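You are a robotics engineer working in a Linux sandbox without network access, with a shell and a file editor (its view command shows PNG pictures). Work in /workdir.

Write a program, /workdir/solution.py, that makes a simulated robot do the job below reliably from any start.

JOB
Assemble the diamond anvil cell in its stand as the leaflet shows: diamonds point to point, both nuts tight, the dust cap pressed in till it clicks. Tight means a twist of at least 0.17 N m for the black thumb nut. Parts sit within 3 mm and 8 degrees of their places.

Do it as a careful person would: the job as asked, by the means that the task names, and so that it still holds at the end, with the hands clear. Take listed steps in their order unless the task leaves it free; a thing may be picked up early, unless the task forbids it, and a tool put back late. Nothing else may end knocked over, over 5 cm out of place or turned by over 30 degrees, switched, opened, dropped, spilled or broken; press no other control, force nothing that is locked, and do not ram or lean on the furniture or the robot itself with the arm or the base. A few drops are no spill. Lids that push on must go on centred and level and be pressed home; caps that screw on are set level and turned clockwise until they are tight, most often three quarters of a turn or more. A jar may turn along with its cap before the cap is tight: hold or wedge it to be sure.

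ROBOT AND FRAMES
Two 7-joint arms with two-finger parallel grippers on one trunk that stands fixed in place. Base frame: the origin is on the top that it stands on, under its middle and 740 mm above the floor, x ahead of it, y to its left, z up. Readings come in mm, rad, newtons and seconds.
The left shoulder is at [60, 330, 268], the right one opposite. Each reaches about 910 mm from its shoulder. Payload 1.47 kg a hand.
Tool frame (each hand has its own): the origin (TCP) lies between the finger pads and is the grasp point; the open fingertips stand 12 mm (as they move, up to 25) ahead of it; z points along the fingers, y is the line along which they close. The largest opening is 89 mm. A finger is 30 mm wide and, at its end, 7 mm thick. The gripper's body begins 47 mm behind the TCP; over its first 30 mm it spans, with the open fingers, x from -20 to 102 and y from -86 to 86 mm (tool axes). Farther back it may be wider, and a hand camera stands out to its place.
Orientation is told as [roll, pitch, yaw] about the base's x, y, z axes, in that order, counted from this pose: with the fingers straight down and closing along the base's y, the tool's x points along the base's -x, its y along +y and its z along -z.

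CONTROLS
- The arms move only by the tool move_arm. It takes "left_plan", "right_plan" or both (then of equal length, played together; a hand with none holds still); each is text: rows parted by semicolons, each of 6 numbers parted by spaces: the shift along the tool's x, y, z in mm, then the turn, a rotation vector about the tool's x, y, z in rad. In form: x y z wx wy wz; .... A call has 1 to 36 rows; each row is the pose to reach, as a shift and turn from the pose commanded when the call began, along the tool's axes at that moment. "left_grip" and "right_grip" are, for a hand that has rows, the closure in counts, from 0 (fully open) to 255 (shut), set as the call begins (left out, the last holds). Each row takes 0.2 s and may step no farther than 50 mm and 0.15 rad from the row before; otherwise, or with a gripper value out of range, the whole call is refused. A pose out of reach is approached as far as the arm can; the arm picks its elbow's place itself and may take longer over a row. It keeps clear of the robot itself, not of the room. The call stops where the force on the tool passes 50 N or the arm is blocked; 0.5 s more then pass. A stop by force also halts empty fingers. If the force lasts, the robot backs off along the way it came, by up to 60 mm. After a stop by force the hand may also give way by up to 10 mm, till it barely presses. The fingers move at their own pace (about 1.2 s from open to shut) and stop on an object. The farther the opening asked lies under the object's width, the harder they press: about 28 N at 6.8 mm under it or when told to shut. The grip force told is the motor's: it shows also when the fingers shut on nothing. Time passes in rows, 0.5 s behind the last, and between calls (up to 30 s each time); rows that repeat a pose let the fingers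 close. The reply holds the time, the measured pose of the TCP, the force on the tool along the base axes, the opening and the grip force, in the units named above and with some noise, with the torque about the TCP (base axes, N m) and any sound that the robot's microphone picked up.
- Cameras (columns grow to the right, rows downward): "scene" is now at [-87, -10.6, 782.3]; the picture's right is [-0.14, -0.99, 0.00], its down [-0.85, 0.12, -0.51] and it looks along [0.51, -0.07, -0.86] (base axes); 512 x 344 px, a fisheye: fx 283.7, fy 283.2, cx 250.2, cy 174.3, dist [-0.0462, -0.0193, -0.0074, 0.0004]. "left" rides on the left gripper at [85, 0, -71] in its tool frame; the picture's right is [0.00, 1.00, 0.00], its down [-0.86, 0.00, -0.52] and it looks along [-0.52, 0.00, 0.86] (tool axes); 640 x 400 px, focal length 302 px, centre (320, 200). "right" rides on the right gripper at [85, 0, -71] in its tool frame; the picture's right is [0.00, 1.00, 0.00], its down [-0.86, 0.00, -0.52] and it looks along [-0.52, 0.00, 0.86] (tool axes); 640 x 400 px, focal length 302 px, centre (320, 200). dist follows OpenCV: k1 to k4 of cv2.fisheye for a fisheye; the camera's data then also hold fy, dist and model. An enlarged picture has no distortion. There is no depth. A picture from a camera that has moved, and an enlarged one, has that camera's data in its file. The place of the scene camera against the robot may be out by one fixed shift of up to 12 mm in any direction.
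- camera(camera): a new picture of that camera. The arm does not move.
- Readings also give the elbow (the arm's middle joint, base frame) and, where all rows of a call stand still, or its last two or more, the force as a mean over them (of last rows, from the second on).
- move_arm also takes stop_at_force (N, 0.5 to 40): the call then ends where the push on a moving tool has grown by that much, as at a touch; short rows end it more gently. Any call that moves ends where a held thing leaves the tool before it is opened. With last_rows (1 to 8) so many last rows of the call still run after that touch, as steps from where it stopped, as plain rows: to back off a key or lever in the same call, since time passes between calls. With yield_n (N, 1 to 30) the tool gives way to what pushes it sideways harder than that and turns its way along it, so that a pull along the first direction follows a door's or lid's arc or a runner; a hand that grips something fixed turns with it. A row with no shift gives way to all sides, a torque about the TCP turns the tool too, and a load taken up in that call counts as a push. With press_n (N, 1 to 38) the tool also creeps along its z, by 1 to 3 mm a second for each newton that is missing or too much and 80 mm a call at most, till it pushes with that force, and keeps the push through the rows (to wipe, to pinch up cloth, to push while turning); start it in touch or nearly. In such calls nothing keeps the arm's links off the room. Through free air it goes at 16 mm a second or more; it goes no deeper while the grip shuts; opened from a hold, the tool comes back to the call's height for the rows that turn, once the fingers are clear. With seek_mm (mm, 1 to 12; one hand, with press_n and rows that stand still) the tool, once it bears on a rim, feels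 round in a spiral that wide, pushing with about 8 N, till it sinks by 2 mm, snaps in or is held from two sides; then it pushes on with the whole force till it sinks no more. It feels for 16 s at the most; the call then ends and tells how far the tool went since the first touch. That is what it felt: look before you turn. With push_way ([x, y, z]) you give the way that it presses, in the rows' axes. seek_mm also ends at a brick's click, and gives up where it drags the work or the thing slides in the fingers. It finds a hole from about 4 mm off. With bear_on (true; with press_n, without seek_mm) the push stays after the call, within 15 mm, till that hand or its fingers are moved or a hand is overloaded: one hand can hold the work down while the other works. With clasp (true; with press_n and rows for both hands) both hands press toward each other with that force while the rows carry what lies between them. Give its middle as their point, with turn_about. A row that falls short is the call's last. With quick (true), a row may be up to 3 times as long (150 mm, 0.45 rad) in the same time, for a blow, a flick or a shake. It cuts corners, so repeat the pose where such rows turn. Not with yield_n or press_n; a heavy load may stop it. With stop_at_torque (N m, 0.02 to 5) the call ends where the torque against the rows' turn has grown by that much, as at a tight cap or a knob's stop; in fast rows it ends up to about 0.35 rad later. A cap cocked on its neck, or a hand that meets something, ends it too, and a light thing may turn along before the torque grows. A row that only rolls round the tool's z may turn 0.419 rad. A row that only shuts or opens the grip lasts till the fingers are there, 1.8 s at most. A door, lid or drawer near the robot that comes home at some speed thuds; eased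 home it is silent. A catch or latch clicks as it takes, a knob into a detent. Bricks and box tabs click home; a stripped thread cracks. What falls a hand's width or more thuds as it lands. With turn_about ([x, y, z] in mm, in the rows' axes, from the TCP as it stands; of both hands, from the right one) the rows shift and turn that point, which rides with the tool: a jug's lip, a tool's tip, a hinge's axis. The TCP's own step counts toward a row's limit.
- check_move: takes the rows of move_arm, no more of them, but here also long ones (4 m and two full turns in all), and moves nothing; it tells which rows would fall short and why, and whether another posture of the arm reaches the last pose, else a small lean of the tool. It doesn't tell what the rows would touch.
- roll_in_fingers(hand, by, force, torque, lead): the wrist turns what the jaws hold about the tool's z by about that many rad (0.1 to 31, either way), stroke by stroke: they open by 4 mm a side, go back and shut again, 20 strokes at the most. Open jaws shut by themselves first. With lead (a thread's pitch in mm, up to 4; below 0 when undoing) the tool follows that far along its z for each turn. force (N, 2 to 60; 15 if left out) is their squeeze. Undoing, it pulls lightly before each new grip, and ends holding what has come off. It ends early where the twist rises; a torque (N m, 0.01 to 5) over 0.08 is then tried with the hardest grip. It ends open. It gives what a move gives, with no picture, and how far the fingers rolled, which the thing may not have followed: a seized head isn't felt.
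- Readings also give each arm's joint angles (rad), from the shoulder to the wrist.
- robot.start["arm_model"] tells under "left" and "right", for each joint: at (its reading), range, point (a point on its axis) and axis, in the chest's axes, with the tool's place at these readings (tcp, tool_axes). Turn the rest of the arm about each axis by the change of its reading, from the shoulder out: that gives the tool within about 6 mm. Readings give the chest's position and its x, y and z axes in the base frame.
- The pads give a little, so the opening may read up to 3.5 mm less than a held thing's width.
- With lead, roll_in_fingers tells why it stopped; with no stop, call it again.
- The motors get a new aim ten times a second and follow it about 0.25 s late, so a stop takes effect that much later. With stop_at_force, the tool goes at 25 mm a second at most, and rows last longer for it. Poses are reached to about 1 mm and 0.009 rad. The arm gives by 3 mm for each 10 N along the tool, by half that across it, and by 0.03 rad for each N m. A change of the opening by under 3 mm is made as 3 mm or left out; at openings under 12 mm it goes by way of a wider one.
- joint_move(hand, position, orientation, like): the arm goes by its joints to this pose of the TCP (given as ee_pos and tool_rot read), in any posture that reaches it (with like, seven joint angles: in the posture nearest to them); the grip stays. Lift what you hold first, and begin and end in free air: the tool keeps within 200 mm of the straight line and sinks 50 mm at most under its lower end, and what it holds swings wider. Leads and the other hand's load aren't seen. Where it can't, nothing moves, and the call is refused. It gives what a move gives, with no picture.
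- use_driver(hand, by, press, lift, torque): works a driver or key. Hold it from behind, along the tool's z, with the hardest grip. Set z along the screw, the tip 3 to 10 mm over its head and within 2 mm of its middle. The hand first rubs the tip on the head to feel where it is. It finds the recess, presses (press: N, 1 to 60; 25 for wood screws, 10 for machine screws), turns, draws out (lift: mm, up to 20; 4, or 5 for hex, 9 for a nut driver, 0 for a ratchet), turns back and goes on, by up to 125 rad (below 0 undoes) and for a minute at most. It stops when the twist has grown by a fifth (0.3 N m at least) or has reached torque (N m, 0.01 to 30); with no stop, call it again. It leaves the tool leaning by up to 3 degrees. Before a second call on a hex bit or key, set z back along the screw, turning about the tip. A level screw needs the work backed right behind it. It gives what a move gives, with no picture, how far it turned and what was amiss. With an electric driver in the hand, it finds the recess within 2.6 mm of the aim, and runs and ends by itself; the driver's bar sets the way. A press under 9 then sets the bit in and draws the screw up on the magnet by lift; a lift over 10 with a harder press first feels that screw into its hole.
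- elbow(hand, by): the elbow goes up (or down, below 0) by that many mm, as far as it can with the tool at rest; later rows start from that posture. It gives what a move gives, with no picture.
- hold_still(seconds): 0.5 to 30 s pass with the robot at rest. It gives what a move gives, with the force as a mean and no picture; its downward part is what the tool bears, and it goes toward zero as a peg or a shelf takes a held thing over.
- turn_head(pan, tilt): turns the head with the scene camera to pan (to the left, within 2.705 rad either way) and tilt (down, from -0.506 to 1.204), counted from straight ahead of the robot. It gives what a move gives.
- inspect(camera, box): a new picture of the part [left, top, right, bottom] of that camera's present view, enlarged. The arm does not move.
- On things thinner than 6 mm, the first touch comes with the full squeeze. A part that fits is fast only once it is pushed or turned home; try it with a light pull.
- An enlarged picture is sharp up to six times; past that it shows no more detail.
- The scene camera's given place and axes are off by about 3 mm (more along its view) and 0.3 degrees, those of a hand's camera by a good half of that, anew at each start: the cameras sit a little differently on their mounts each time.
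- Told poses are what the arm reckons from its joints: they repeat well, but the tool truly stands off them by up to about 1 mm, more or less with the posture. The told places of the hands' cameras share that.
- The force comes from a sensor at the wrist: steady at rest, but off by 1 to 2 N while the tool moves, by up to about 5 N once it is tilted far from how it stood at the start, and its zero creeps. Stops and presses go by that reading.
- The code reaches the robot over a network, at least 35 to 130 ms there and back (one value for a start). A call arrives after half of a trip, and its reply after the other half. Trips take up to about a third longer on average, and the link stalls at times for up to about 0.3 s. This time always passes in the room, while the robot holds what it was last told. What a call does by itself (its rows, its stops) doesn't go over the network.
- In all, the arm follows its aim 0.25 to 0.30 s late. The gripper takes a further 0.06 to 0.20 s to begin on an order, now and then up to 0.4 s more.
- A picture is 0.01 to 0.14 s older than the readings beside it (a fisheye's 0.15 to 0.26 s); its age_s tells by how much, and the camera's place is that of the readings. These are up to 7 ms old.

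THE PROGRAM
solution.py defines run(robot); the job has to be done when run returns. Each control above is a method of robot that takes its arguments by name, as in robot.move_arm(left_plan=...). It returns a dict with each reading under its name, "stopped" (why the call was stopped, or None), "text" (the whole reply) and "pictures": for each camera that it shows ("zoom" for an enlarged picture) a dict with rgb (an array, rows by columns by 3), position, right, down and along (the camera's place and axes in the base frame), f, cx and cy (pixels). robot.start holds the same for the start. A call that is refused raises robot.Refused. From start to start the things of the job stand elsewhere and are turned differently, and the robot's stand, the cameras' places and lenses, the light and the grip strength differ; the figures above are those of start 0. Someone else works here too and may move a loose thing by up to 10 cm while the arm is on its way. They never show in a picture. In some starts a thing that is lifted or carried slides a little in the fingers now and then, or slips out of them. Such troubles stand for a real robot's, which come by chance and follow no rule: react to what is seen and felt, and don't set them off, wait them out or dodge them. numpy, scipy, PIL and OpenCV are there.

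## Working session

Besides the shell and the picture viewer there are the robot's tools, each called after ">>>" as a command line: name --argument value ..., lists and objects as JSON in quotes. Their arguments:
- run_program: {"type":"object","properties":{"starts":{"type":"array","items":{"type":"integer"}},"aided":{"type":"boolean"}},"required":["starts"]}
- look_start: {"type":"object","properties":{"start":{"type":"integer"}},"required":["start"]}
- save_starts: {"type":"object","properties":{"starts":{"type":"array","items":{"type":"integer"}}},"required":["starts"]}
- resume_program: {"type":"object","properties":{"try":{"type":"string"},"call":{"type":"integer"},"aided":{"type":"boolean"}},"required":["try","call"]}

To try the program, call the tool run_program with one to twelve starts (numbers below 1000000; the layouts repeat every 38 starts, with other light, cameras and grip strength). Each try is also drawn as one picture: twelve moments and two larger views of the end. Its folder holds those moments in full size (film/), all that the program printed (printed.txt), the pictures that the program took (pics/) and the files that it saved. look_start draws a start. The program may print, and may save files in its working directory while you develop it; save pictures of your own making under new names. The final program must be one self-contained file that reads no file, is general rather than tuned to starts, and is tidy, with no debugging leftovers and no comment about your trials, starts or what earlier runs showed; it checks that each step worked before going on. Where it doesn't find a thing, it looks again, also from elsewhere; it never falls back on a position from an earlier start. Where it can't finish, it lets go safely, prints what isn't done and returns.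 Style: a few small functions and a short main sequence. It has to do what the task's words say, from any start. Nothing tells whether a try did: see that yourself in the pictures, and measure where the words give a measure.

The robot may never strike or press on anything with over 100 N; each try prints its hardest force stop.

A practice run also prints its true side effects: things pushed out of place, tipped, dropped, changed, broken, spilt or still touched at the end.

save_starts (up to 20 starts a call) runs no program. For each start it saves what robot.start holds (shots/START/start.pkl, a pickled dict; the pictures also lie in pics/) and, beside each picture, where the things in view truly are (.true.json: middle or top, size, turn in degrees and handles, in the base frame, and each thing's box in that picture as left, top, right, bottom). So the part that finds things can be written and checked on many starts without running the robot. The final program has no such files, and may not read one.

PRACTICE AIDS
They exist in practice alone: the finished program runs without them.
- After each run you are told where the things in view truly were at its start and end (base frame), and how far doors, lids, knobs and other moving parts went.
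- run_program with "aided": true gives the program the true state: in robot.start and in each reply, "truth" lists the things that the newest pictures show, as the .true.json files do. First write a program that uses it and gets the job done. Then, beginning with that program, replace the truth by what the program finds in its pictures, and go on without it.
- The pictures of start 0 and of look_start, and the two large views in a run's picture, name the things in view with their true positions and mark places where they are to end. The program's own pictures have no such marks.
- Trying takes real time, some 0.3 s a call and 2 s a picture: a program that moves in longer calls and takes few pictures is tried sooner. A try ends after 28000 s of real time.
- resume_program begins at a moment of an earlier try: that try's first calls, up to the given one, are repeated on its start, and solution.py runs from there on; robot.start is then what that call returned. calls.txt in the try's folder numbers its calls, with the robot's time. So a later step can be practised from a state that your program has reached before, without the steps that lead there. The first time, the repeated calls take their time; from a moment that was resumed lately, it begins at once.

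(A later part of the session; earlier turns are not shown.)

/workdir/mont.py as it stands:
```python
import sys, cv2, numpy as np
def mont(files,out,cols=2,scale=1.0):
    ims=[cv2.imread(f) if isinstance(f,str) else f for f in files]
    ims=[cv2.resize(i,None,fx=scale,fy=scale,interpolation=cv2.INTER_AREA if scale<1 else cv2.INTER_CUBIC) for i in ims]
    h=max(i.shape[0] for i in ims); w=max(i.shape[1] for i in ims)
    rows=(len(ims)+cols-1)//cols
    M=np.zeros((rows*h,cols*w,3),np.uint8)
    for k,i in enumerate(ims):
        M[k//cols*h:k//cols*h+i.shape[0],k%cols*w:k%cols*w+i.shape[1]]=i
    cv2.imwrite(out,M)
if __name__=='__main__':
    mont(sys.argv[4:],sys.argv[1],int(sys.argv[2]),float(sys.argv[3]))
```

```bash
cd /workdir && cat src/h_survey.py; cat devlib.py; cat mk.sh; cat smoke.py
```

```text
# ---------------------------------------------------------------- finding things

def find_stand(bench, views):
    match = find_level(STAND, [view.without(bench.boards, 0) for view in views], (290, -60), 230, PI / 2)
    if match.share < 0.5:
        raise Trouble("the stand is not in sight")
    turned_round = bench.stand is not None and match.pose[:3, 0] @ bench.stand[:3, 0] < 0
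    bench.stand = match.pose @ spin(PI * turned_round)


def calibrate(bench, arm):
    centre, views = bench.stand[:3, 3] + 25 * UP, []
    for swing, distance, slant in ((0, 320, 0.25), (0.9, 210, 0.3), (1.75, 320, 0.55), (2.6, 210, 0.5),
                                   (-0.9, 210, 0.5), (-1.75, 320, 0.55), (-2.6, 210, 0.3)):
        options = [Option(-share - way / 600, arm, viewpoint(centre, way, arm.outward(centre) + share * swing, slant), None)
                   for share, way in product((1, 0.75, 0.5, 0), (distance, 210))]
        bench.travel(arm, bench.choose(options).pose)
        views.append(arm.view(centre, 62))
    bench.stand = fit_mount(arm, views, bench.stand)


def find_furniture(bench, views):
    """The two boards, and the things round the bench that the hands must keep off."""
    found = bench.cell

    def add(solid, centre, reach, swing):
        match = find_level(solid, [view.without(found, 0) for view in views], centre[:2], reach, swing)
        found.append(Thing(solid, match.pose))
        return [found[-1]] if match.share > 0.35 else []

    boards = add(ANVIL_BOARD, (300, -270), 150, 0.3) + add(PLATEN_BOARD, (300, 100), 160, 0.4)
    if len(boards) < 2:
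        raise Trouble("the boards are not in sight")
    basket = add(BASKET, apply(boards[0].pose, (170, 610, 0)), 70, 0.4)
    leaflet = [Thing(LEAFLET, rim.pose) for rim in add(LEAFLET_RIM, apply(boards[0].pose, (175, 230, 0)), 70, 0.3)]
    bench.boards, bench.scenery = boards, [*basket, *leaflet, Thing(CART, boards[0].pose), Thing(ROBOT, pose())]


def table_colour(bench, views):
    plans = [view.without(bench.boards + bench.scenery + bench.cell).plan(np.array([250, -50, 0.0]), 160, 4) for view in views]
    return np.median(np.concatenate([colours[seen] for colours, seen in plans]), 0)


def follow_stand(bench, views):
    """Bring the stand's pose up to date, by its guides or by the uppermost platen in it."""
    mark = ([Thing(GUIDES, pose())] + [step for step in bench.done if step.solid in PLATENS])[-1]
    guess = shifted(bench.stand, -bench.stand[2, 3] * UP) @ mark.pose
    match = best(fit(mark.solid, views, guess, slack, (5, 5, 0.02, 1e-5, 1e-5, 0.1)) for slack in (1, 3))
    if match.share < 0.5:
        raise Trouble("the stand is not where it was")
    bench.stand = match.pose @ inv(mark.pose)
    bench.remap()


def examine(bench, solids, point, expected=None):
    """Look closely for a part of one of these kinds that is not known yet."""
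    half, reach = (28, 9) if KINDS[solids[0]].colours else (62, 15)
    views = bench.look(point, half)
    matches = [find_part(solid, views, point, reach) for solid in solids]
    perch = np.array([*point[:2], bench.ground.height(point, 5) + 7])
    if 6 < perch[2] - point[2] < 30 and not any(convincing(match, views) for match in matches):
        matches += [find_part(solid, views, perch, reach) for solid in solids if solid is not PIN]
    if expected is not None:
        matches.append(fit(solids[0], views, expected, 1))
    matches += [fit(solid, views, best(matches).pose, 1) for solid in solids if solid in PLATENS]
    match = best(m for m in matches if convincing(m, views))
    if match and not any(t.solid is match.solid and norm(t.at - match.pose[:3, 3]) < 6 for t in bench.loose + bench.cell):
        return Thing(match.solid, match.pose)


def blobs(bench, views, colours):
    """Small patches of these colours, plainest first."""
    points, share = bench.ground.drape(views, lambda view: blots(view, bench.boards + bench.cell, colours)
                                       * (0.4 + 0.6 * view.without(bench.scenery).clear))
    ring = ndimage.percentile_filter(share, 80, footprint=disc(11) - np.pad(disc(10), 1))
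    return [point for value, point in peaks(ndimage.gaussian_filter(share - 0.9 * ring, 2), points, 12, 20) if value > 0.08]


def strays(bench, views, size):
    """Patches of about this size whose edges were not there at first, then ones that the ground does not explain."""
    known = bench.loose + bench.cell[1:] + bench.scenery
    (points, now), (_, before) = (bench.ground.drape([view.without(known, 1) for view in seen], texture)
                                  for seen in (views, bench.first_views))
    steps = ndimage.morphological_gradient(bench.ground.height(points), 7) > 0
    for usual, count in (before, 3), (steps * 1.0, 6):
        odd = ndimage.gaussian_filter(np.maximum(now - ndimage.grey_dilation(usual, 3), 0), size / 8)
        yield [point for value, point in peaks(odd, points, count, 20 + size / 2) if value > 2.4 / size]


def hunches(bench, views, solid):
    """Points at which a part may lie, likeliest first."""
    new, odd = strays(bench, views, 24 if KINDS[solid].colours else 60)
    views = [view.without(bench.loose + [t for t in bench.cell if not t.solid.blocks]) for view in views]
    if solid is PIN:
        in_cell = [apply(bench.stand, (s * 20, 0, 35)) for s in SIDES if bench.done]
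        yield from [*new, *in_cell, *apply(bench.boards[0].pose, [(*holder, 12) for holder in PIN_HOLDERS]), *odd]
    elif solid in PLATENS:
        hidden = bench.scenery + bench.cell
        for _ in range(6):
            views = [view.without(hidden) for view in views]
            T = search(DRILLED, views, attitudes(DRILLED), np.array([280.0, 60, 4]), 240, [-4, 0, 4], 2.5)[0]
            hidden = [Thing(DRILLED, T)]
            yield from [T[:3, 3], *new]
    else:
        coloured = blobs(bench, views, KINDS[solid].colours)
        yield from coloured[:2] + new + coloured[2:] + odd


def take_stock(bench, views):
    """Look for every part that is still needed and whose place is not known."""
    def missing(solid):
        return sum(s.solid is solid for s in STEPS) > sum(t.solid is solid for t in bench.done + bench.loose)

    def untried(point):
        known = [part.at for part in bench.loose]
        known += [at for when, kinds, at in bench.examined if kinds == family and bench.surveys - when < 2]
        return all(norm(point - at) > 13 for at in known)

    small = CAP, ROCKER, GASKET, SPRING, NUT, ANVIL
    if bench.loose + bench.done and missing(bench.step.solid):
        bench.add(examine(bench, [bench.step.solid], bench.seat[:3, 3] + 4 * UP, bench.seat))
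    for family in PLATENS, (PIN,), small:
        for solid in filter(missing, family):
            for point in islice(filter(untried, hunches(bench, views, solid)), 5):
                bench.examined.append((bench.surveys, family, point))
                if part := examine(bench, family, point):
                    bench.examined.pop()
                    bench.add(part)
                if not missing(solid):
                    break


def doubt_cell(bench):
    """Untick the parts that stand free in the open cell, so that they are looked at again."""
    covered = any(apart(part.at, bench.stand[:3, 3]) < 40 for part in bench.loose) or bench.closed
    if not covered and any(part.solid is bench.step.solid for part in bench.loose):
        for step in [s for s in STEPS[1:5] if s in bench.done][-1:] + [s for s in bench.done if s.solid is PIN]:
            bench.done.remove(step)
            bench.add(Thing(step.solid, bench.stand @ step.pose))


def survey(bench):
    empty_hands(bench)
    views = bench.look_round()
    find_stand(bench, views)
    if not bench.boards:
        for arm in reversed(bench.arms):
            calibrate(bench, arm)
        find_furniture(bench, views)
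        bench.first_views = views
        for arm in bench.arms:
            arm.white = table_colour(bench, [view for view in views if view.arm is arm])
    bench.remap()
    take_stock(bench, views)
    doubt_cell(bench)
    bench.lost = False


def next_part(bench):
    """The loose part that suits the present step best, freshly seen from near by."""
    def effort(part):
        upended = 0 if part.solid in EITHER_WAY_UP else tilt(part.pose @ bench.step.pose)
        return apart(part.at, bench.seat[:3, 3]) > 60, round(upended / 0.2), apart(part.at, bench.seat[:3, 3])

    part = min((part for part in bench.loose if part.solid is bench.step.solid), key=effort, default=None)
    if part:
        bench.loose.remove(part)
        bench.remap()
        part = examine(bench, [part.solid], part.at, part.pose)
    if not part:
        raise Trouble("it is not in sight")
    return part

import pickle,time,sys,traceback
np.set_printoptions(precision=1, suppress=True, linewidth=170)
LOG=[]; OUT=open('log.txt','w'); SPY=None; T0=time.time()
import builtins
def say(*a): builtins.print(*a,file=OUT,flush=True)
_print=print
def print(*a,**k):
    if k: _print(*a,**k)
    else: say('!!',*a)
def extras(r): return {k:v for k,v in r.items() if v is not None and v!='row 1' and 'joints allow' not in k and not k.startswith(('left_','right_','truth','pict','text','chest','head','stopped in','stops so far','hardest')) and k!='t'}
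class Spy:
    def __init__(s,robot): s.robot=robot; s.start=robot.start; s.Refused=robot.Refused; s.truth=robot.start.get('truth',[]); s.n=0; s.t=0
    def __getattr__(s,k):
        f=getattr(s.robot,k)
        def g(**kw):
            r=f(**kw); s.n+=1; s.last=r; s.t=r.get('t',s.t)
            if r.get('pictures'): s.truth=r.get('truth',s.truth)
            o={a:b for a,b in kw.items() if 'plan' not in a and 'grip' not in a and a!='push_way'}
            if k=='check_move':
                if 'fall short' in r['text']: say('      no:',r['text'][:140].replace('\n',' '))
            elif k not in('camera','inspect','elbow') and (extras(r) or o):
                h=kw.get('hand') or ('left' if 'left_plan' in kw else 'right'); e=extras(r)
                if 'changed by as much' in e.get('stopped',''): e['stopped']='touch'
                say('      #%d'%s.n,k,o,r[h+'_ee_pos'],'F',r[h+'_force'],'w',r[h+'_gripper_width'],e)
            return r
        return g
def keep(tag,views,**kw):
    LOG.append(tag); pickle.dump(dict(tag=tag,truth=SPY.truth,views=[dict(png=cv2.imencode('.png',v.rgb.astype('u1'))[1],clear=cv2.imencode('.png',v.clear)[1],f=v.f,middle=v.middle,told=v.told,camera=v.camera,white=v.arm.white,blk=pk(v.blockers)) for v in views],**kw),open('k_%03d_%s.pkl'%(len(LOG),tag.replace(' ','_')),'wb'))
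    return len(LOG)
def nm(s): return [k for k,v in globals().items() if v is s and k.isupper()][0]
def pk(things): return [(nm(t.solid),t.pose) for t in things]
def show(T): return '%s t%.0f h%.0f'%(T[:3,3],np.degrees(tilt(T)),np.degrees(heading(T[:3,2] if .05<tilt(T)<3.1 else T[:3,0])))
def vs_truth(solid,T):
    w=KINDS[solid].name.split()[0 if solid in PLATENS else -1]; c=apply(T,(0,0,38 if solid is STUDDED else 6 if solid is DRILLED else 1 if solid is ANVIL else 0))
    t=min([t for t in SPY.truth if w in t['name'] and 'size' in t and 'board' not in t['name'] and 'leaflet' not in t['name']],key=lambda t:norm(c-t['centre']),default=None)
    return 'err %s true t%d'%(c-t['centre'],t['tilt']) if t else ''
def around(owner,name):
    def deco(f):
        old=owner[name] if isinstance(owner,dict) else getattr(owner,name)
        new=lambda *a,**k:f(old,*a,**k)
        if isinstance(owner,dict): owner[name]=new
        else: setattr(owner,name,new)
    return deco
G=globals(); SEEN=[]
@around(G,'convincing')
def _(old,m,views):
    r=old(m,views); SEEN.append((m,r,views)); return r
def seen(): return ' '.join('%s:%.0f/%.2f%s'%(nm(m.solid),m.score,m.share,'' if r else 'x') for m,r,_ in SEEN)
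@around(G,'examine')
def _(old,bench,solids,point,expected=None):
    SEEN.clear(); r=old(bench,solids,point,expected)
    n=keep('ex',SEEN[0][2],point=point,expected=expected,matches=[(nm(m.solid),m.pose) for m,_,_ in SEEN],found=r and pk([r])[0])
    say('  examine k%d'%n,point,'->',r and '%s %s %s'%(nm(r.solid),show(r.pose),vs_truth(r.solid,r.pose)),'|',seen()); return r
@around(G,'check_hold')
def _(old,bench,arm):
    SEEN.clear(); a=arm.load.pose
    try: return old(bench,arm)
    finally:
        b=arm.load.pose; n=SEEN and keep('held',SEEN[0][2],hand=arm.pose,before=a,after=b,solid=nm(arm.load.solid),width=arm.opening)
        say('  in hand k%s'%n,b[:3,3]-a[:3,3],np.degrees(rotvec(b@inv(a))),vs_truth(arm.load.solid,arm.pose@b),seen())
@around(G,'follow_stand')
def _(old,bench,views):
    a=bench.stand; n=keep('stand',views,stand=a,done=len(bench.done)); old(bench,views); say('  stand k%d'%n,bench.stand[:3,3]-a[:3,3],'%.2f'%np.degrees(rotvec(bench.stand@inv(a))[2]))
@around(Bench,'look_round')
def _(old,bench):
    v=old(bench); say('look round k%d'%keep('over',v,things=pk(bench.boards+bench.scenery+bench.loose),stand=bench.stand,done=len(bench.done))); return v
@around(G,'calibrate')
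def _(old,bench,arm):
    old(bench,arm); say('mount',arm.name,arm.mount[:3,3],rotvec(arm.mount)*1000,show(bench.stand))
@around(Bench,'choose')
def _(old,bench,options,*a):
    t=time.process_time(); o=old(bench,options,*a); who=sys._getframe(2).f_code.co_name
    if who!='look' or o.cost>8:
        d=' hold phi %.0f at %s w%.0f direct %s'%(180-np.degrees(tilt(o.detail[0].pose)),inv(o.detail[0].pose)[:3,3],o.detail[0].width,o.detail[1]) if who=='take_hold' else ''
        say('   ',who,o.arm.name,'cost %.1f'%o.cost,o.pose[:3,3],'lean',np.degrees(lean_and_yaw(o.pose)[0][:2]),'yaw %.0f'%np.degrees(lean_and_yaw(o.pose)[1]),d,'%.0fs'%(time.process_time()-t))
    return o
@around(G,'attempt')
def _(old,robot,bench,action):
    def act(bench):
        say('== step' if action is not survey else '--',STEPS.index(bench.step) if action is place else action.__name__,nm(bench.step.solid),'call',SPY.n,'t',SPY.t,'real %.0f cpu %.0f'%(time.time()-T0,time.process_time()))
        pickle.dump(dict(boards=pk(bench.boards),scenery=pk(bench.scenery),loose=pk(bench.loose),done=len(bench.done),dones=[STEPS.index(s) for s in bench.done],step=STEPS.index(bench.step),stand=bench.stand,arms=[(a.mount,a.white) for a in bench.arms]),open('state_%04d.pkl'%SPY.n,'wb'))
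        return action(bench)
    return old(robot,bench,act)
@around(G,'run')
def _(old,robot):
    global SPY
    SPY=Spy(robot)
    try: old(SPY)
    except Exception: say(traceback.format_exc()); _print('CRASH')
    say('end t',SPY.t,'real %.0f cpu %.0f'%(time.time()-T0,time.process_time()))
#!/bin/bash
# usage: mk.sh [extra files]: core sources + extras -> solution.py
cd /workdir; cat src/[a-z]_*.py "$@" > solution.py; python3 -m py_compile solution.py
# offline smoke test: whole job with a perfect mock robot and mock vision
exec(open('dev.py').read())
import symtable,builtins
src=''.join(open(f).read() for f in sorted(glob.glob('/workdir/src/[a-z]_*.py'))); ns={}; exec(src,ns)
def walk(t):
    for s in t.get_symbols():
        if t.get_name()!='top' and s.is_global() and s.is_referenced() and s.get_name() not in ns and not hasattr(builtins,s.get_name()): print('UNDEFINED',t.get_name(),s.get_name())
    for c in t.get_children(): walk(c)
walk(symtable.symtable(src,'s','exec'))
print('long lines',[i+1 for i,l in enumerate(src.split('\n')) if len(l)>130],len(src.split('\n')))
RUN=sys.argv[1] if len(sys.argv)>1 else '032_start7'
d=pickle.load(open(sorted(glob.glob('runs/%s/state_*'%RUN))[1],'rb'))
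class Mock:
    class Refused(Exception): pass
    def __init__(s): s.start=pickle.load(open('shots/%s/start.pkl'%RUN[9:],'rb')); s.r={k:v for k,v in s.start.items() if k!='pictures'}; s.r['stopped']=None; s.width=0
    def put(s,h,T): s.r[h+'_ee_pos']=T[:3,3]; s.r[h+'_tool_rot']=Rotation.from_matrix((T@FLIP)[:3,:3]).as_euler('xyz'); a=A[h]; P=a.posture(T); s.r[h+'_elbow']=P.elbow; s.r[h+'_joint angles']=[0]*6+[a.side*wrap(lean_and_yaw(T)[1]-P.easy_yaw)]
    def move_arm(s,**k):
        h='left' if 'left_plan' in k else 'right'; R=np.array([[0]*6]+[r.split() for r in k[h+'_plan'].split(';')],float); P=[pose(r[:3],r[3:]) for r in R]
        assert len(R)<=37 and all(norm((a-b)[:3,3])<50 and norm(rotvec(inv(a)@b))<.15 for a,b in zip(P,P[1:]))
        T=A[h].aim@P[-1]; who=sys._getframe(3).f_code.co_name; s.r['stopped']=None
        if 'stop_at_force' in k and who in('lower','press_home'): T=shifted(T,(7 if who=='lower' else 5)*UP); s.r['stopped']='touch'
        if k.get('stop_at_force')==3 and who=='set_down': T=shifted(T,8*UP); s.r['stopped']='touch'
        if k.get('press_n',0)>30: s.r['heard']='snap'
        if h+'_grip' in k: s.r[h+'_gripper_width']=88.7*(1-k[h+'_grip']/255) or (sys._getframe(3).f_locals['hold'].width if who=='take_hold' else 0)
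        s.put(h,T); return dict(s.r)
    def check_move(s,**k): return {'text':''}
    def elbow(s,**k): return dict(s.r)
    def inspect(s,camera,box): assert box[2]-box[0]>20 and box[3]-box[1]>20,box; return {'pictures':{'zoom':s.start['pictures'][camera]}}
    def roll_in_fingers(s,**k): return {**s.r,'stopped':'torque asked for'}
rb=Mock(); b=Bench(rb); A={a.name:a for a in b.arms}
b.boards,b.scenery,b.loose,b.stand=unpk(d['boards']),unpk(d['scenery']),unpk(d['loose']),d['stand']; b.lost=False; b.remap()
def examine(bench,solids,point,expected=None): bench.look(point,30); return Thing(solids[0],expected)
survey=lambda bench:(empty_hands(bench),setattr(bench,'lost',False)); check_hold=lambda *a:0; follow_stand=lambda *a:0; Bench=lambda r:b; TRIES=6
t=time.time(); run(rb); print('done',len(b.done),len(b.fastened),'%.0fs'%(time.time()-t))
```

```bash
cd /workdir && cat dev.py ed.py sm ev x40.py x40s.py t42.py; sed -n 1,60p runs/036_start40/log.txt | cut -c1-220
```

```text
import glob,pickle,time,sys
from types import SimpleNamespace as NS
for _f in sorted(glob.glob('/workdir/src/[a-z]_*.py')): exec(compile(open(_f).read(),_f,'exec'))
from mont import mont
np.set_printoptions(precision=2,suppress=True,linewidth=160)
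def draw(view,items=(),col=(0,255,0),gamma=.7,scale=1):
    im=(255*(view.rgb[:,:,::-1]/255)**gamma).astype('u1').copy()
    im=cv2.resize(im,None,fx=scale,fy=scale,interpolation=cv2.INTER_CUBIC)
    for solid,T in items:
        E=view.edges(solid,T)
        if len(E):
          for p in view.project(apply(T,E))[:,1::2].reshape(-1,2):
            cv2.circle(im,tuple(np.round(((p+.5)*scale-.5)*16).astype(int)),10,col,-1,cv2.LINE_AA,4)
    return im
def load(f):
    d=pickle.load(open(f,'rb')); vs=[]
    for w in d['views']:
        v=View.__new__(View); cam=w.pop('camera'); v.__dict__.update(w); v.arm=NS(mount=inv(v.told)@cam,white=w.get('white')); v.rgb=cv2.imdecode(w['png'],1).astype(np.float32); v.blockers=unpk(w.get('blk',[])); vs.append(v)
        if 'clear' in w: v.clear=cv2.imdecode(w['clear'],0)
        else:
            v.clear=np.pad(np.ones(np.subtract(v.rgb.shape[:2], 8), np.uint8), 4)
            if 'over' in d['tag']:
                for s in SIDES: cv2.fillConvexPoly(v.clear,np.array([(320+s*a,b) for a,b in((122,248),(155,248),(290,400),(130,400),(105,320))],'i4'),0)
    d['views']=vs; d['file']=f
    return d
def loads(pattern): return [load(f) for f in sorted(glob.glob(pattern))]
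def show(T): return '%s %s'%(T[:3,3],np.degrees(rotvec(T)))
def things(pattern='runs/015*'):
    M=pickle.load(open('mounts.pkl','rb')); out=[]
    for d in loads(pattern+'/k_*thing.pkl'):
        if len(d['views'])<2: continue
        d['run']=d['file'].split('/')[1]; n=d['thing']['name']; d['kind']=n.split()[0 if 'platen' in n else -1]
        for v in d['views']: v.arm.mount=M[d['run'],d['hand']][0]
        out.append(d)
    return out
def overs():
    D=loads('runs/015*/k_*over*'); M=pickle.load(open('mounts.pkl','rb')); out={}; W={}
    for l,r in zip(D[::2],D[1::2]):
        run=l['file'].split('/')[1]
        for d in (l,r):
            W[run,d['tag'][5:]]=w=np.median([v.plan(np.array([200,-50,0.]),100,4)[0] for v in d['views']],(0,1,2))
            for v in d['views']: v.arm.mount=M[run,d['tag'][5:]][0]; v.arm.white=w
        out[run]=(l['views']+r['views'],r['truth'])
    return out,W

def unpk(l): return [Thing(globals()[n],T) for n,T in l]
def K(run,n): return load(glob.glob('/workdir/runs/%s/k_%03d_*'%(run,n))[0])
def nm(s): return [k for k,v in globals().items() if v is s and k.isupper() and len(k)>2][0]
def fake_arm(name):
    a=Arm.__new__(Arm); a.name=name; a.side=1 if name=='left' else -1; a.shoulder=np.array([60,330*a.side,268]); a.load=None; a.way_back=[]; a.pose=a.aim=PARKED[name]; a.opening=88; a.winding=0; a.raise_elbow=lambda:0; a.go=lambda *x,**k:0; a.robot=NS(check_move=lambda **k:{'text':''}); return a
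def fake_bench(run,call):
    d=pickle.load(open('/workdir/runs/%s/state_%04d.pkl'%(run,call),'rb')); b=Bench.__new__(Bench)
    b.arms=[fake_arm('left'),fake_arm('right')]; b.unparked={b.arms[1]}; b.surveys=1; b.spent_grasps=[]; b.examined=[]; b.lost=False
    b.boards,b.scenery,b.loose,b.done,b.stand=unpk(d['boards']),unpk(d['scenery']),unpk(d['loose']),[STEPS[k] for k in d.get('dones',range(d['done']))],d['stand']; b.step=STEPS[d.get('step',d['done'])]; b.remap(); return b
def mk(at,lean,yaw): return pose(at,np.radians([*lean,0]))@spin(np.radians(yaw))@FLIP
def post_str(a,T):
    P=a.posture(T); return 'span %.0f bend %.2f wound %.2f strain %.1f'%(norm(P.wrist-a.shoulder),P.bend,wrap(lean_and_yaw(T)[1]-P.easy_yaw),a.strain(T))
def sub(p,a,b,n=1):
    p=__import__('glob').glob('/workdir/src/%s_*'%p)[0] if len(p)==1 else p
    s=open(p).read(); assert a in s,(p,a); open(p,'w').write(s.replace(a,b) if n==0 else s.replace(a,b,n))
#!/bin/bash
# summary of a batch: steps tried, troubles
for d in /workdir/runs/$1_start*; do echo "$(basename $d): $(grep '^== step' $d/log.txt | awk '{print $3}' | uniq -c | awk '{printf "%s ", $1}') | $(grep -c 'Not done' $d/log.txt) undone | $(tail -1 $d/log.txt | cut -c1-60)"; done
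#!/bin/bash
# ev RUN_startS from_pattern nlines : compact log
W=${W:-150} /workdir/lg $1 "$2" | grep -v "'sf': 40" | sed -E "s/ real [0-9]+ cpu.*//; s/ t [0-9.]+$//; s/(-> [A-Z]+ .*) \|.*/\1/; s/None \|.*/None/; s/examine /ex /; s/F \[([^]]*)\]//" | head -${3:-30}

import pickle
def run(robot):
    a=Arm.__new__(Arm); a.robot=robot; a.name='right'; a.side=-1; a.shoulder=np.array([60,-330,268]); a.load=None; a.heard_click=False; a.way_back=[]; a.read(robot.start)
    np.set_printoptions(precision=0,suppress=True)
    def st(tag): print(tag,a.pose[:3,3],np.degrees(lean_and_yaw(a.pose)[0][:2]),'elb',np.array(a.reply['right_elbow']),'model',a.posture(a.pose).elbow,'q',[round(q,1) for q in a.reply['right_joint angles']],(a.reply['stopped'] or '')[:30])
    st('start')
    d=pickle.load(open('/workdir/runs/036_start40/state_0194.pkl','rb')) if 0 else STATE
    b=Bench.__new__(Bench); U=lambda l:[Thing(globals()[n],np.array(T)) for n,T in l]
    b.boards,b.scenery,b.loose,b.done,b.stand,b.lost=U(d['boards']),U(d['scenery']),U(d['loose']),STEPS[:1],np.array(d['stand']),True; b.remap()
    P=a.path(b.route(a,PARKED['right']),40)
    a.raise_elbow(); st('raised')
    for T in P[:12]:
        a.play([T]); st('row')
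        if a.sag()>200: break
    a.raise_elbow(); st('raised')

STATE={'boards': [('ANVIL_BOARD', [[0.9952005343214281, 0.09785650861555795, -1.4419330336556678e-05, 246.26630420709768], [-0.0978565086891755, 0.9952005344085209, -4.48991714802304e-06, -258.0995218034918], [1.3910757640675546e-05, 5.879393269142823e-06, 0.9999999998859618, -0.09443951173915065], [0.0, 0.0, 0.0, 1.0]]), ('PLATEN_BOARD', [[0.9978327455809111, 0.0658013057978548, -1.3257752842760402e-06, 294.09263879388203], [-0.06580130579894264, 0.9978327455814038, -7.943069436101865e-07, 118.48078134593764], [1.2706355578392742e-06, 8.798232232778621e-07, 0.9999999999988056, -0.02150346912532577], [0.0, 0.0, 0.0, 1.0]])], 'scenery': [('BASKET', [[0.9956637693777896, 0.09302504142723249, -3.984145022515551e-06, 470.08678071862624], [-0.0930250413984582, 0.9956637693646505, 6.884101650730363e-06, 332.5643773088834], [4.607262692061717e-06, -6.483625342689088e-06, 0.9999999999683677, 0.015340645448995868], [0.0, 0.0, 0.0, 1.0]]), ('LEAFLET', [[0.999927588732361, -0.012034005553040286, 1.495184547421586e-06, 426.5363932056063], [0.012034005568709967, 0.9999275886732817, -1.0954834786767516e-05, -78.92519864078636], [-1.363245736468219e-06, 1.0972034592463752e-05, 0.9999999999388778, -0.005790071477108491], [0.0, 0.0, 0.0, 1.0]]), ('CART', [[0.9952005343214281, 0.09785650861555795, -1.4419330336556678e-05, 246.26630420709768], [-0.0978565086891755, 0.9952005344085209, -4.48991714802304e-06, -258.0995218034918], [1.3910757640675546e-05, 5.879393269142823e-06, 0.9999999998859618, -0.09443951173915065], [0.0, 0.0, 0.0, 1.0]]), ('ROBOT', [[1.0, 0.0, 0.0, 0.0], [0.0, 1.0, 0.0, 0.0], [0.0, 0.0, 1.0, 0.0], [0.0, 0.0, 0.0, 1.0]])], 'loose': [('DRILLED', [[0.7484000013301281, -0.6530152800266581, -0.1160537895149051,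 177.35480018146467], [0.6577962873952375, 0.7531857760909655, 0.0039026892383662902, 176.86066098548523], [0.08486154781823259, -0.07926052451223736, 0.9932352626422095, 5.915812555151641], [0.0, 0.0, 0.0, 1.0]]), ('PIN', [[0.9999918621224213, 0.003333917033805728, 0.00227171436277184, 316.84033275572705], [-0.003330857920022192, 0.9999935426828912, -0.0013490656168064418, -192.96394833473664], [-0.002276197366431404, 0.0013414878804983389, 0.999996509661817, 38.21527619053006], [0.0, 0.0, 0.0, 1.0]]), ('PIN', [[0.9999956789757422, 0.00289725750412674, -0.0004979244927118736, 312.32986592911715], [-0.002896493507496588, 0.9999946373060175, 0.0015282946603647012, -240.79337044774311], [0.0005023496856684582, -0.001526845821506036, 0.9999987081924815, 38.33547836058493], [0.0, 0.0, 0.0, 1.0]]), ('CAP', [[0.9999968578120534, 0.0020024413931679997, -0.0015081758805710296, 76.34433772816197], [-0.0020068954492932127, 0.99999361254527, -0.00295757321392903, -254.35131934957633], [0.0015022438801389716, 0.002960590671989578, 0.9999944890679134, 9.429545516312984], [0.0, 0.0, 0.0, 1.0]]), ('GASKET', [[0.9995166385695667, -0.031014928467413116, 0.002136219734694482, 155.2176500015276], [0.031017967615769453, 0.9995178402347197, -0.0014045417434212274, -210.55217123046955], [-0.0020916279737869083, 0.0014701240366659545, 0.9999967319085281, 14.451113721164775], [0.0, 0.0, 0.0, 1.0]]), ('SPRING', [[0.9999489273002058, -0.003989812864921195, 0.00928569784516839, 235.3334204678296], [0.004001695171986149, 0.9999911976045998, -0.0012614075747977122, -355.8321092174516], [-0.009280583328614546, 0.0012985016835428591, 0.9999560913692455, 12.644715693119029], [0.0, 0.0, 0.0, 1.0]]), ('SPRING', [[0.9999968899291991, -0.0007070147001215858, 0.0023917069518236207, 362.62315000674676], [0.0007085118879711008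, 0.9999995535665841, -0.0006252019969368966, -293.66380388935494], [-0.0023912638570833355, 0.0006268946053223317, 0.9999969444254917, 4.878105393130608], [0.0, 0.0, 0.0, 1.0]]), ('NUT', [[0.9999523902710331, -0.0032168913397972714, -0.009212426464118533, 280.5439912126828], [0.0031732617126387637, 0.9999836996750725, -0.004746661380127359, -338.03817963707456], [0.009227545792460476, 0.004717201952686459, 0.9999462987602816, 15.630340480574917], [0.0, 0.0, 0.0, 1.0]]), ('NUT', [[0.9999484043165987, -0.003175579028733007, -0.009649062261272975, 348.6950321955977], [0.0031338177495443065, 0.9999856714480703, -0.0043400558597493175, -368.7933832535738], [0.009662706194555039, 0.0043095935290203965, 0.9999440281898848, 7.510452805739818], [0.0, 0.0, 0.0, 1.0]]), ('ANVIL', [[-0.999997898664701, -0.0019587408174093135, -0.0006049798283957951, 256.4382361395646], [-0.0019553729579029513, 0.9999828628326801, -0.005518202384216992, -235.28045265481904], [0.0006157781890039378, -0.005517007827427017, -0.9999845916022176, 19.283013649362616], [0.0, 0.0, 0.0, 1.0]]), ('ANVIL', [[0.999977064514799, -0.006359256372398757, 0.002330301001156421, 239.77240885809135], [0.006361020291656434, 0.9999794870093087, -0.000750320897094179, -170.36544184704428], [-0.00232548171676749, 0.0007651267800743703, 0.9999970033534074, 14.760811436679559], [0.0, 0.0, 0.0, 1.0]])], 'stand': [[0.9430251809043935, -0.33272136718316336, 5.087669085151453e-08, 203.5049009891232], [0.3327213671827683, 0.9430251809034887, 1.4039933509107436e-06, -50.873407898242085], [-5.151165878251135e-07, -1.3070733215933178e-06, 0.9999999999990126, -0.0006374585702813439], [0.0, 0.0, 0.0, 1.0]]}
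from dev import *
b=fake_bench('035_start21',599); a=b.arms[1]; T=mk((157.1,-416.4,37),(-9.8,28.4),-161)
print(b.ground.crowding(T,24), b.ground.crowding(mk((163.9,-412.4,32.4),(-13.3,26.9),26),24))
a.opening=24; a.go=lambda *g,**k: print([tuple(np.round(P[:3,3]).astype(int).tolist()) for P in a.path(g,40)])
b.travel(a,shifted(T,30*UP),24)
part=[p for p in b.loose if p.solid is CAP][0]; b.loose.remove(part); b.remap()
for o in sorted(grasps(b,part,PITCHES),key=lambda o:o.cost)[:3]: print(o.cost,o.pose[:3,3],np.degrees(lean_and_yaw(o.pose)[0]),np.degrees(lean_and_yaw(o.pose)[1]),o.detail[1])
-- survey STUDDED call 0 t 0 real 0 cpu 0
look round k1
    calibrate right cost -1.5 [199.3 -57.8 264.1] lean [0. 0.] yaw -117  0s
    calibrate right cost -1.4 [211.5 -73.5 154.6] lean [-0. -0.] yaw -66  0s
    calibrate right cost -1.5 [123.2 -28.8 226.8] lean [-0. -0.] yaw -17  0s
    calibrate right cost -1.4 [188.6 -60.9 138.3] lean [0. 0.] yaw 32  0s
    calibrate right cost -1.4 [217.3 -49.5 138.3] lean [0. 0.] yaw -169  0s
    calibrate right cost -1.5 [ 267.3 -102.5  226.8] lean [0. 0.] yaw 143  0s
    calibrate right cost -1.4 [200.4 -29.7 154.6] lean [0. 0.] yaw 94  0s
mount right [-0.7  0.7 -1.2] [-5.   2.7  1.6] [202.9 -51.2   0. ] t0 h19
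    calibrate left cost -1.5 [200.8 -45.8 264.1] lean [0. 0.] yaw 111  0s
    calibrate left cost -1.4 [181.  -44.2 154.6] lean [0. 0.] yaw 162  0s
    calibrate left cost -1.5 [273.5  -9.1 226.8] lean [-0.  0.] yaw -149  0s
    calibrate left cost -1.4 [205.7 -35.8 138.3] lean [0. 0.] yaw -100  0s
    calibrate left cost -1.4 [194.8 -64.7 138.3] lean [ 0. -0.] yaw 59  0s
    calibrate left cost -1.5 [121.9 -65.9 226.8] lean [ 0. -0.] yaw 10  0s
    calibrate left cost -1.4 [220.8 -65.5 154.6] lean [-0. -0.] yaw -38  0s
mount left [-2.8 -0.7  1.3] [ 1.1  2.4 -0.8] [203.4 -50.6   0. ] t0 h19
  examine k2 [272.5 157.5   8. ] -> STUDDED [274.3 156.7   8.5] t0 h92 err [-0.6  0.5  0.5] true t0 | STUDDED:484/0.87 STUDDED:484/0.87 DRILLED:290/0.79 STUDDED:484/0.87 DRILLED:290/0.79
  examine k3 [175.  177.5   8. ] -> DRILLED [177.4 176.9   5.9] t7 h178 err [-0.3  0.9 -0.1] true t7 | STUDDED:93/0.45x DRILLED:341/0.87 STUDDED:89/0.44x DRILLED:341/0.87
  examine k4 [ 317.  -192.7   11.9] -> PIN [ 316.8 -193.    38.2] t0 h-0 err [-0.2  0.   0.2] true t0 | PIN:80/0.88 PIN:80/0.88 PIN:80/0.88
  examine k5 [ 312.3 -240.5   11.9] -> PIN [ 312.3 -240.8   38.3] t0 h-0 err [0.3 0.2 0.3] true t0 | PIN:82/0.89 PIN:82/0.89 PIN:82/0.89
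  examine k6 [  74 -254    7] -> CAP [  76.3 -254.4    9.4] t0 h-0 err [0.3 0.6 0.4] true t0 | CAP:128/0.84 ROCKER:-1/0.35x GASKET:-57/0.24x SPRING:-27/0.26x NUT:-41/0.26x ANVIL:-2/0.34x
  examine k7 [ 148 -150    7] -> ROCKER [ 149.9 -149.9   11. ] t37 h173 err [-0.1  0.1 -0. ] true t37 | CAP:-4/0.33x ROCKER:124/0.71 GASKET:5/0.36x SPRING:-24/0.27x NUT:-9/0.32x ANVIL:9/0.39x
  examine k8 [ 152 -212   14] -> GASKET [ 155.2 -210.6   14.5] t0 h2 err [-0.8 -0.6 -0.5] true t0 | CAP:13/0.42x ROCKER:-3/0.34x GASKET:274/0.75 SPRING:1/0.35x NUT:-16/0.31x ANVIL:13/0.43x
  examine k9 [ 234 -356   14] -> SPRING [ 235.3 -355.8   12.6] t1 h0 err [-0.7  0.2 -0.4] true t0 | CAP:16/0.41x ROCKER:-26/0.22x GASKET:-32/0.25x SPRING:127/0.76 NUT:-33/0.26x ANVIL:16/0.43x
  examine k10 [ 362 -292    7] -> SPRING [ 362.6 -293.7    4.9] t0 h0 err [-0.4  0.3 -0.1] true t180 | CAP:7/0.37x ROCKER:-40/0.21x GASKET:-82/0.23x SPRING:77/0.60 NUT:-47/0.25x ANVIL:-4/0.33x
  examine k11 [ 280 -340   14] -> NUT [ 280.5 -338.    15.6] t1 h0 err [-0.5 -0.  -0.4] true t0 | CAP:-3/0.34x ROCKER:15/0.41x GASKET:-43/0.28x SPRING:-3/0.33x NUT:220/0.84 ANVIL:11/0.40x
  examine k12 [ 348 -370    7] -> NUT [ 348.7 -368.8    7.5] t1 h0 err [-0.3  0.2 -0.5] true t0 | CAP:-6/0.32x ROCKER:16/0.41x GASKET:-48/0.28x SPRING:-11/0.30x NUT:213/0.82 ANVIL:16/0.43x
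  examine k13 [ 256 -236   14] -> ANVIL [ 256.4 -235.3   19.3] t180 h-180 err [-0.6 -0.3  0.3] true t180 | CAP:5/0.37x ROCKER:-17/0.28x GASKET:-29/0.29x SPRING:6/0.54x NUT:-40/0.26x ANVIL:46/0.56
  examine k14 [ 238 -170   14] -> ANVIL [ 239.8 -170.4   14.8] t0 h0 err [-0.2  0.6 -0.2] true t0 | CAP:-5/0.33x ROCKER:12/0.41x GASKET:-34/0.25x SPRING:-5/0.33x NUT:-40/0.26x ANVIL:146/0.88
== step 0 STUDDED call 146 t 262.4 real 519 cpu 79
  examine k15 [274.3 156.7   8.5] -> STUDDED [274.1 156.6   8.3] t0 h92 err [-0.9  0.5  0.3] true t0 | STUDDED:439/0.83 STUDDED:439/0.83 STUDDED:439/0.83 STUDDED:439/0.83
    take_hold left cost 0.3 [274.1 156.5  36.6] lean [0.2 0. ] yaw 92  hold phi 0 at [ 0.   0.  28.3] w48 direct True 0s
      #157 move_arm {'stop_at_force': 5} [274.4, 155.8, 36.5] F [-0.3, -0.1, 0.3] w 54.0 {}
      #159 move_arm {'stop_at_force': 40} [274.1, 156.5, 61.8] F [-0.4, -0.2, -4.2] w 48.0 {}
    insert left cost -0.1 [204.  -50.4  47.4] lean [-0.   0.1] yaw -161  0s
    insert left cost 5.4 [202.1  28.4 120. ] lean [0. 0.] yaw -161  0s
  in hand k16 [ 0.6  0.1 -0.1] [-0.2  0.2  0.4] err [ 0.4 -0.   0.9] true t0 STUDDED:149/0.75
  stand k17 [ 0.1 -0.3 -0. ] 0.01
    insert left cost -0.1 [203.7 -50.8  47.3] lean [0.1 0.3] yaw -160  0s
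      #167 move_arm {'stop_at_force': 4} [203.3, -50.6, 47.7] F [0.1, -0.4, -3.1] w 48.0 {'stopped': 'touch'}
== step 0 STUDDED call 169 t 310.2 real 587 cpu 80
  examine k18 [203.1 -50.6  19.4] -> STUDDED [202.6 -51.1  19.3] t0 h-160 err [-0.3 -0.1  0.3] true t0 | STUDDED:468/0.85 STUDDED:468/0.85 STUDDED:468/0.85
== step 1 ROCKER call 177 t 323.8 real 599 cpu 81
  examine k19 [ 149.9 -149.9   11. ] -> ROCKER [ 149.7 -149.9   10.6] t37 h173 err [-0.3  0.1 -0.4] true t37 | ROCKER:136/0.74 ROCKER:140/0.75
    take_hold right cost 1.1 [ 134.5 -148.    30.9] lean [ -4.5 -36.7] yaw 173  hold phi 0 at [ 0.   0.  25.5] w22 direct True 1s
      #191 move_arm {'stop_at_force': 5} [134.3, -148.0, 30.6] F [0.2, -0.7, 0.2] w 27.6 {}
!! brass rocker: the fingers did not close on it
-- survey ROCKER call 194 t 352.0 real 627 cpu 84
      #196 move_arm {} [283.0, -252.9, 142.6] F [0.1, -0.7, 0.3] w 6.0 {'stopped': 'stopped in row 6 (right hand): the arm was blocked (forearm on something outside); the commanded pose is now the measured one', 'the rig
!! brass rocker: the right arm stopped in row 6 (right hand): the arm was blocked (forearm on something outside); the commanded pose is now the measured one
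-- survey ROCKER call 196 t 355.5 real 630 cpu 84
      #198 move_arm {} [329.5, -499.9, 319.5] F [0.0, -0.5, -0.1] w 6.0 {'the right forearm leant on something, up to 6 N': ''}
      #200 move_arm {} [284.5, -263.2, 141.6] F [0.1, -0.7, 0.2] w 6.0 {'stopped': 'stopped in row 9 (right hand): the arm was blocked (forearm on something outside); the commanded pose is now the measured one', 'the rig
!! brass rocker: the right arm fell short
-- survey ROCKER call 200 t 364.4 real 638 cpu 84
      #202 move_arm {} [329.7, -500.5, 319.8] F [0.1, -0.4, -0.1] w 6.0 {'the right forearm leant on something, up to 14 N': ''}
      #204 move_arm {} [286.6, -268.5, 142.7] F [-0.1, 0.0, 0.8] w 6.0 {'stopped': 'stopped in row 9 (right hand): the arm was blocked (forearm on something outside); the commanded pose is now the measured one', 'the rig
!! brass rocker: the right arm fell short
```

```bash
cd /workdir && cat runs/037*/printed.txt | cut -c1-200; sed -n 1,76p src/c_models.py | grep -n -A12 "ROBOT\b\|CART" | head -40
```

```text
start [ 134. -148.   51.] [ -4. -37.] elb [  82. -394.  558.] model [  72. -396.  558.] q [1.8, -0.4, -0.1, 3.1, -0.9, 0.9, 2.6] 
raised [ 134. -148.   51.] [ -4. -37.] elb [  82. -394.  558.] model [  72. -396.  558.] q [1.8, -0.4, -0.1, 3.1, -0.9, 0.9, 2.6] 
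row [ 134. -147.   80.] [ -4. -37.] elb [ 102. -439.  542.] model [  86. -444.  542.] q [1.9, -0.6, -0.1, 3.1, -0.8, 1.1, 2.5] 
row [ 134. -148.  110.] [ -4. -37.] elb [ 116. -475.  522.] model [ 100. -480.  522.] q [1.9, -0.7, -0.1, 3.1, -0.7, 1.2, 2.4] 
row [ 134. -148.  139.] [ -4. -37.] elb [ 129. -495.  506.] model [ 110. -501.  507.] q [1.9, -0.8, -0.1, 3.0, -0.7, 1.3, 2.3] 
row [ 166. -148.  140.] [ -5. -37.] elb [ 118. -513.  496.] model [  81. -519.  497.] q [1.8, -0.9, -0.1, 3.0, -0.8, 1.3, 2.2] 
row [ 197. -148.  140.] [ -4. -37.] elb [ 108. -523.  490.] model [  46. -524.  493.] q [1.8, -0.9, -0.2, 3.1, -0.9, 1.3, 2.1] 
row [ 229. -148.  140.] [ -4. -37.] elb [  95. -525.  490.] model [  11. -512.  499.] q [1.7, -0.9, -0.3, 3.1, -1.0, 1.2, 2.1] 
row [ 260. -147.  140.] [ -4. -37.] elb [  82. -518.  498.] model [ -15. -484.  511.] q [1.6, -0.8, -0.4, 3.0, -1.1, 1.1, 2.0] 
row [ 265. -177.  140.] [ -4. -34.] elb [  64. -566.  449.] model [ -61. -508.  474.] q [1.5, -1.1, -0.5, 3.1, -1.1, 1.2, 1.8] 
row [ 271. -206.  140.] [ -4. -31.] elb [  28. -596.  397.] model [-116. -502.  436.] q [1.3, -1.3, -0.6, 3.2, -1.1, 1.3, 1.6] 
row [ 278. -235.  140.] [ -3. -28.] elb [  75. -627.  263.] model [-173. -454.  406.] q [1.5, -1.7, -0.8, 3.2, -1.3, 1.7, 1.5] 
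row [ 283. -257.  141.] [ -3. -26.] elb [  59. -624.  219.] model [-196. -412.  395.] q [1.4, -1.9, -0.9, 3.2, -1.3, 1.8, 1.4] stopped in row 1 (right hand):
row [ 289. -295.  163.] [ -2. -22.] elb [   3. -618.  220.] model [-214. -358.  382.] q [1.2, -1.9, -0.8, 3.1, -1.2, 1.8, 1.2] 
raised [ 289. -295.  163.] [ -2. -22.] elb [  -4. -618.  227.] model [-214. -358.  382.] q [1.2, -1.8, -0.8, 3.1, -1.2, 1.8, 1.2] 
42:CART = Solid([post(-88.7, -186.4, 21, 166, 0)], [(0, -330, 450, 150, 0, 115), (0, -165, 450, 17, 0, 1)])
43:ROBOT = Solid([*[post(60, s * 330, r, top, 0) for s in SIDES for r, top in ((64, 12), (46, 330))], post(0, 0, 55, 700, 0)])
44-
45-# width: between the fingers; band: the stretch of its axis that they can grip; bite: how much of that is free at its seat;
46-# run: how far it slides to its seat; steady: the tilt from which it drops back upright;
47-# score: the least that its edges score in a picture; colours: see View.tints.
48-Kind = namedtuple("Kind", "name width band bite run steady score colours")
49-GOLD, STEEL = (0.17, -0.45, 0.3), (0.02, 0.06, -0.7)
50-KINDS = {
51-    STUDDED: Kind("studded platen", 48, (0, 12), 7, 6, 0.15, 70, []),
52-    DRILLED: Kind("drilled platen", 48, (0, 12), 9, 31, 0.15, 70, []),
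53-    ROCKER: Kind("brass rocker", 22, (-4.8, 6), 6, 4, 0.6, 36, [(0.26, -0.69, -0.28)]),
54-    ANVIL: Kind("diamond anvil", 16, (-6, 6), 6, 5, 0.5, 26, [STEEL, GOLD]),
55-    GASKET: Kind("copper gasket", 24, (-6.6, 6.6), 9, 7, 0.6, 45, [(0.62, -0.57, -0.52)]),
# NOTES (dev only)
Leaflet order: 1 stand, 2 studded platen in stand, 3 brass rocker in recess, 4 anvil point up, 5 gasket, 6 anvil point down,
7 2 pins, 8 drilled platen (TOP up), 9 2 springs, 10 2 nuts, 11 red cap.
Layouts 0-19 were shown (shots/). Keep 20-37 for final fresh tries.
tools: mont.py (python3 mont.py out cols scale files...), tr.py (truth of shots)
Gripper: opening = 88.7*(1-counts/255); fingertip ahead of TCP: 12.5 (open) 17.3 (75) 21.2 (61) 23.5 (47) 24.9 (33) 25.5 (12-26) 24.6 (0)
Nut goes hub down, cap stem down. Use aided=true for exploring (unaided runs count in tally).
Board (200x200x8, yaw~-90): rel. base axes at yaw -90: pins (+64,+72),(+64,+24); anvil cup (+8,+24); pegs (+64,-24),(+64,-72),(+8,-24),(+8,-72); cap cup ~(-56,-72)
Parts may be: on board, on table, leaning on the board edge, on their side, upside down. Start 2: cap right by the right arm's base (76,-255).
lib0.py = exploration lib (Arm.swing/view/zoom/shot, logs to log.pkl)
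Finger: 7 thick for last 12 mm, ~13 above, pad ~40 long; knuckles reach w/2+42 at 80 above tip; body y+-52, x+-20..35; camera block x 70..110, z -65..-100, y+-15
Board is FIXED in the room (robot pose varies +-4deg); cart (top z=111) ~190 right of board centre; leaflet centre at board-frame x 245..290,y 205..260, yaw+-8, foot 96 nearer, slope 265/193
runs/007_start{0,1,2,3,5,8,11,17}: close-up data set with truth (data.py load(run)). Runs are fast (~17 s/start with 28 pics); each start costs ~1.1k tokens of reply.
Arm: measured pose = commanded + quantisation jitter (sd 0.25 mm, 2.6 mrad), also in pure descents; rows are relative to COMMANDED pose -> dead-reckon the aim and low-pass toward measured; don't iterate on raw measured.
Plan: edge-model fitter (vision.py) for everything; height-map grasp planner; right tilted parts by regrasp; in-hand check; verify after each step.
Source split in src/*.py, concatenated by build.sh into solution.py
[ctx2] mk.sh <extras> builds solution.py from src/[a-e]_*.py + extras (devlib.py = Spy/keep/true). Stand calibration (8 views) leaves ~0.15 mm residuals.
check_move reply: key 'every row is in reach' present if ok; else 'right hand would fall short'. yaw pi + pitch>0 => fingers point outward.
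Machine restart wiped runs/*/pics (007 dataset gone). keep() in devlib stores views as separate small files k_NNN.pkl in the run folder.
```

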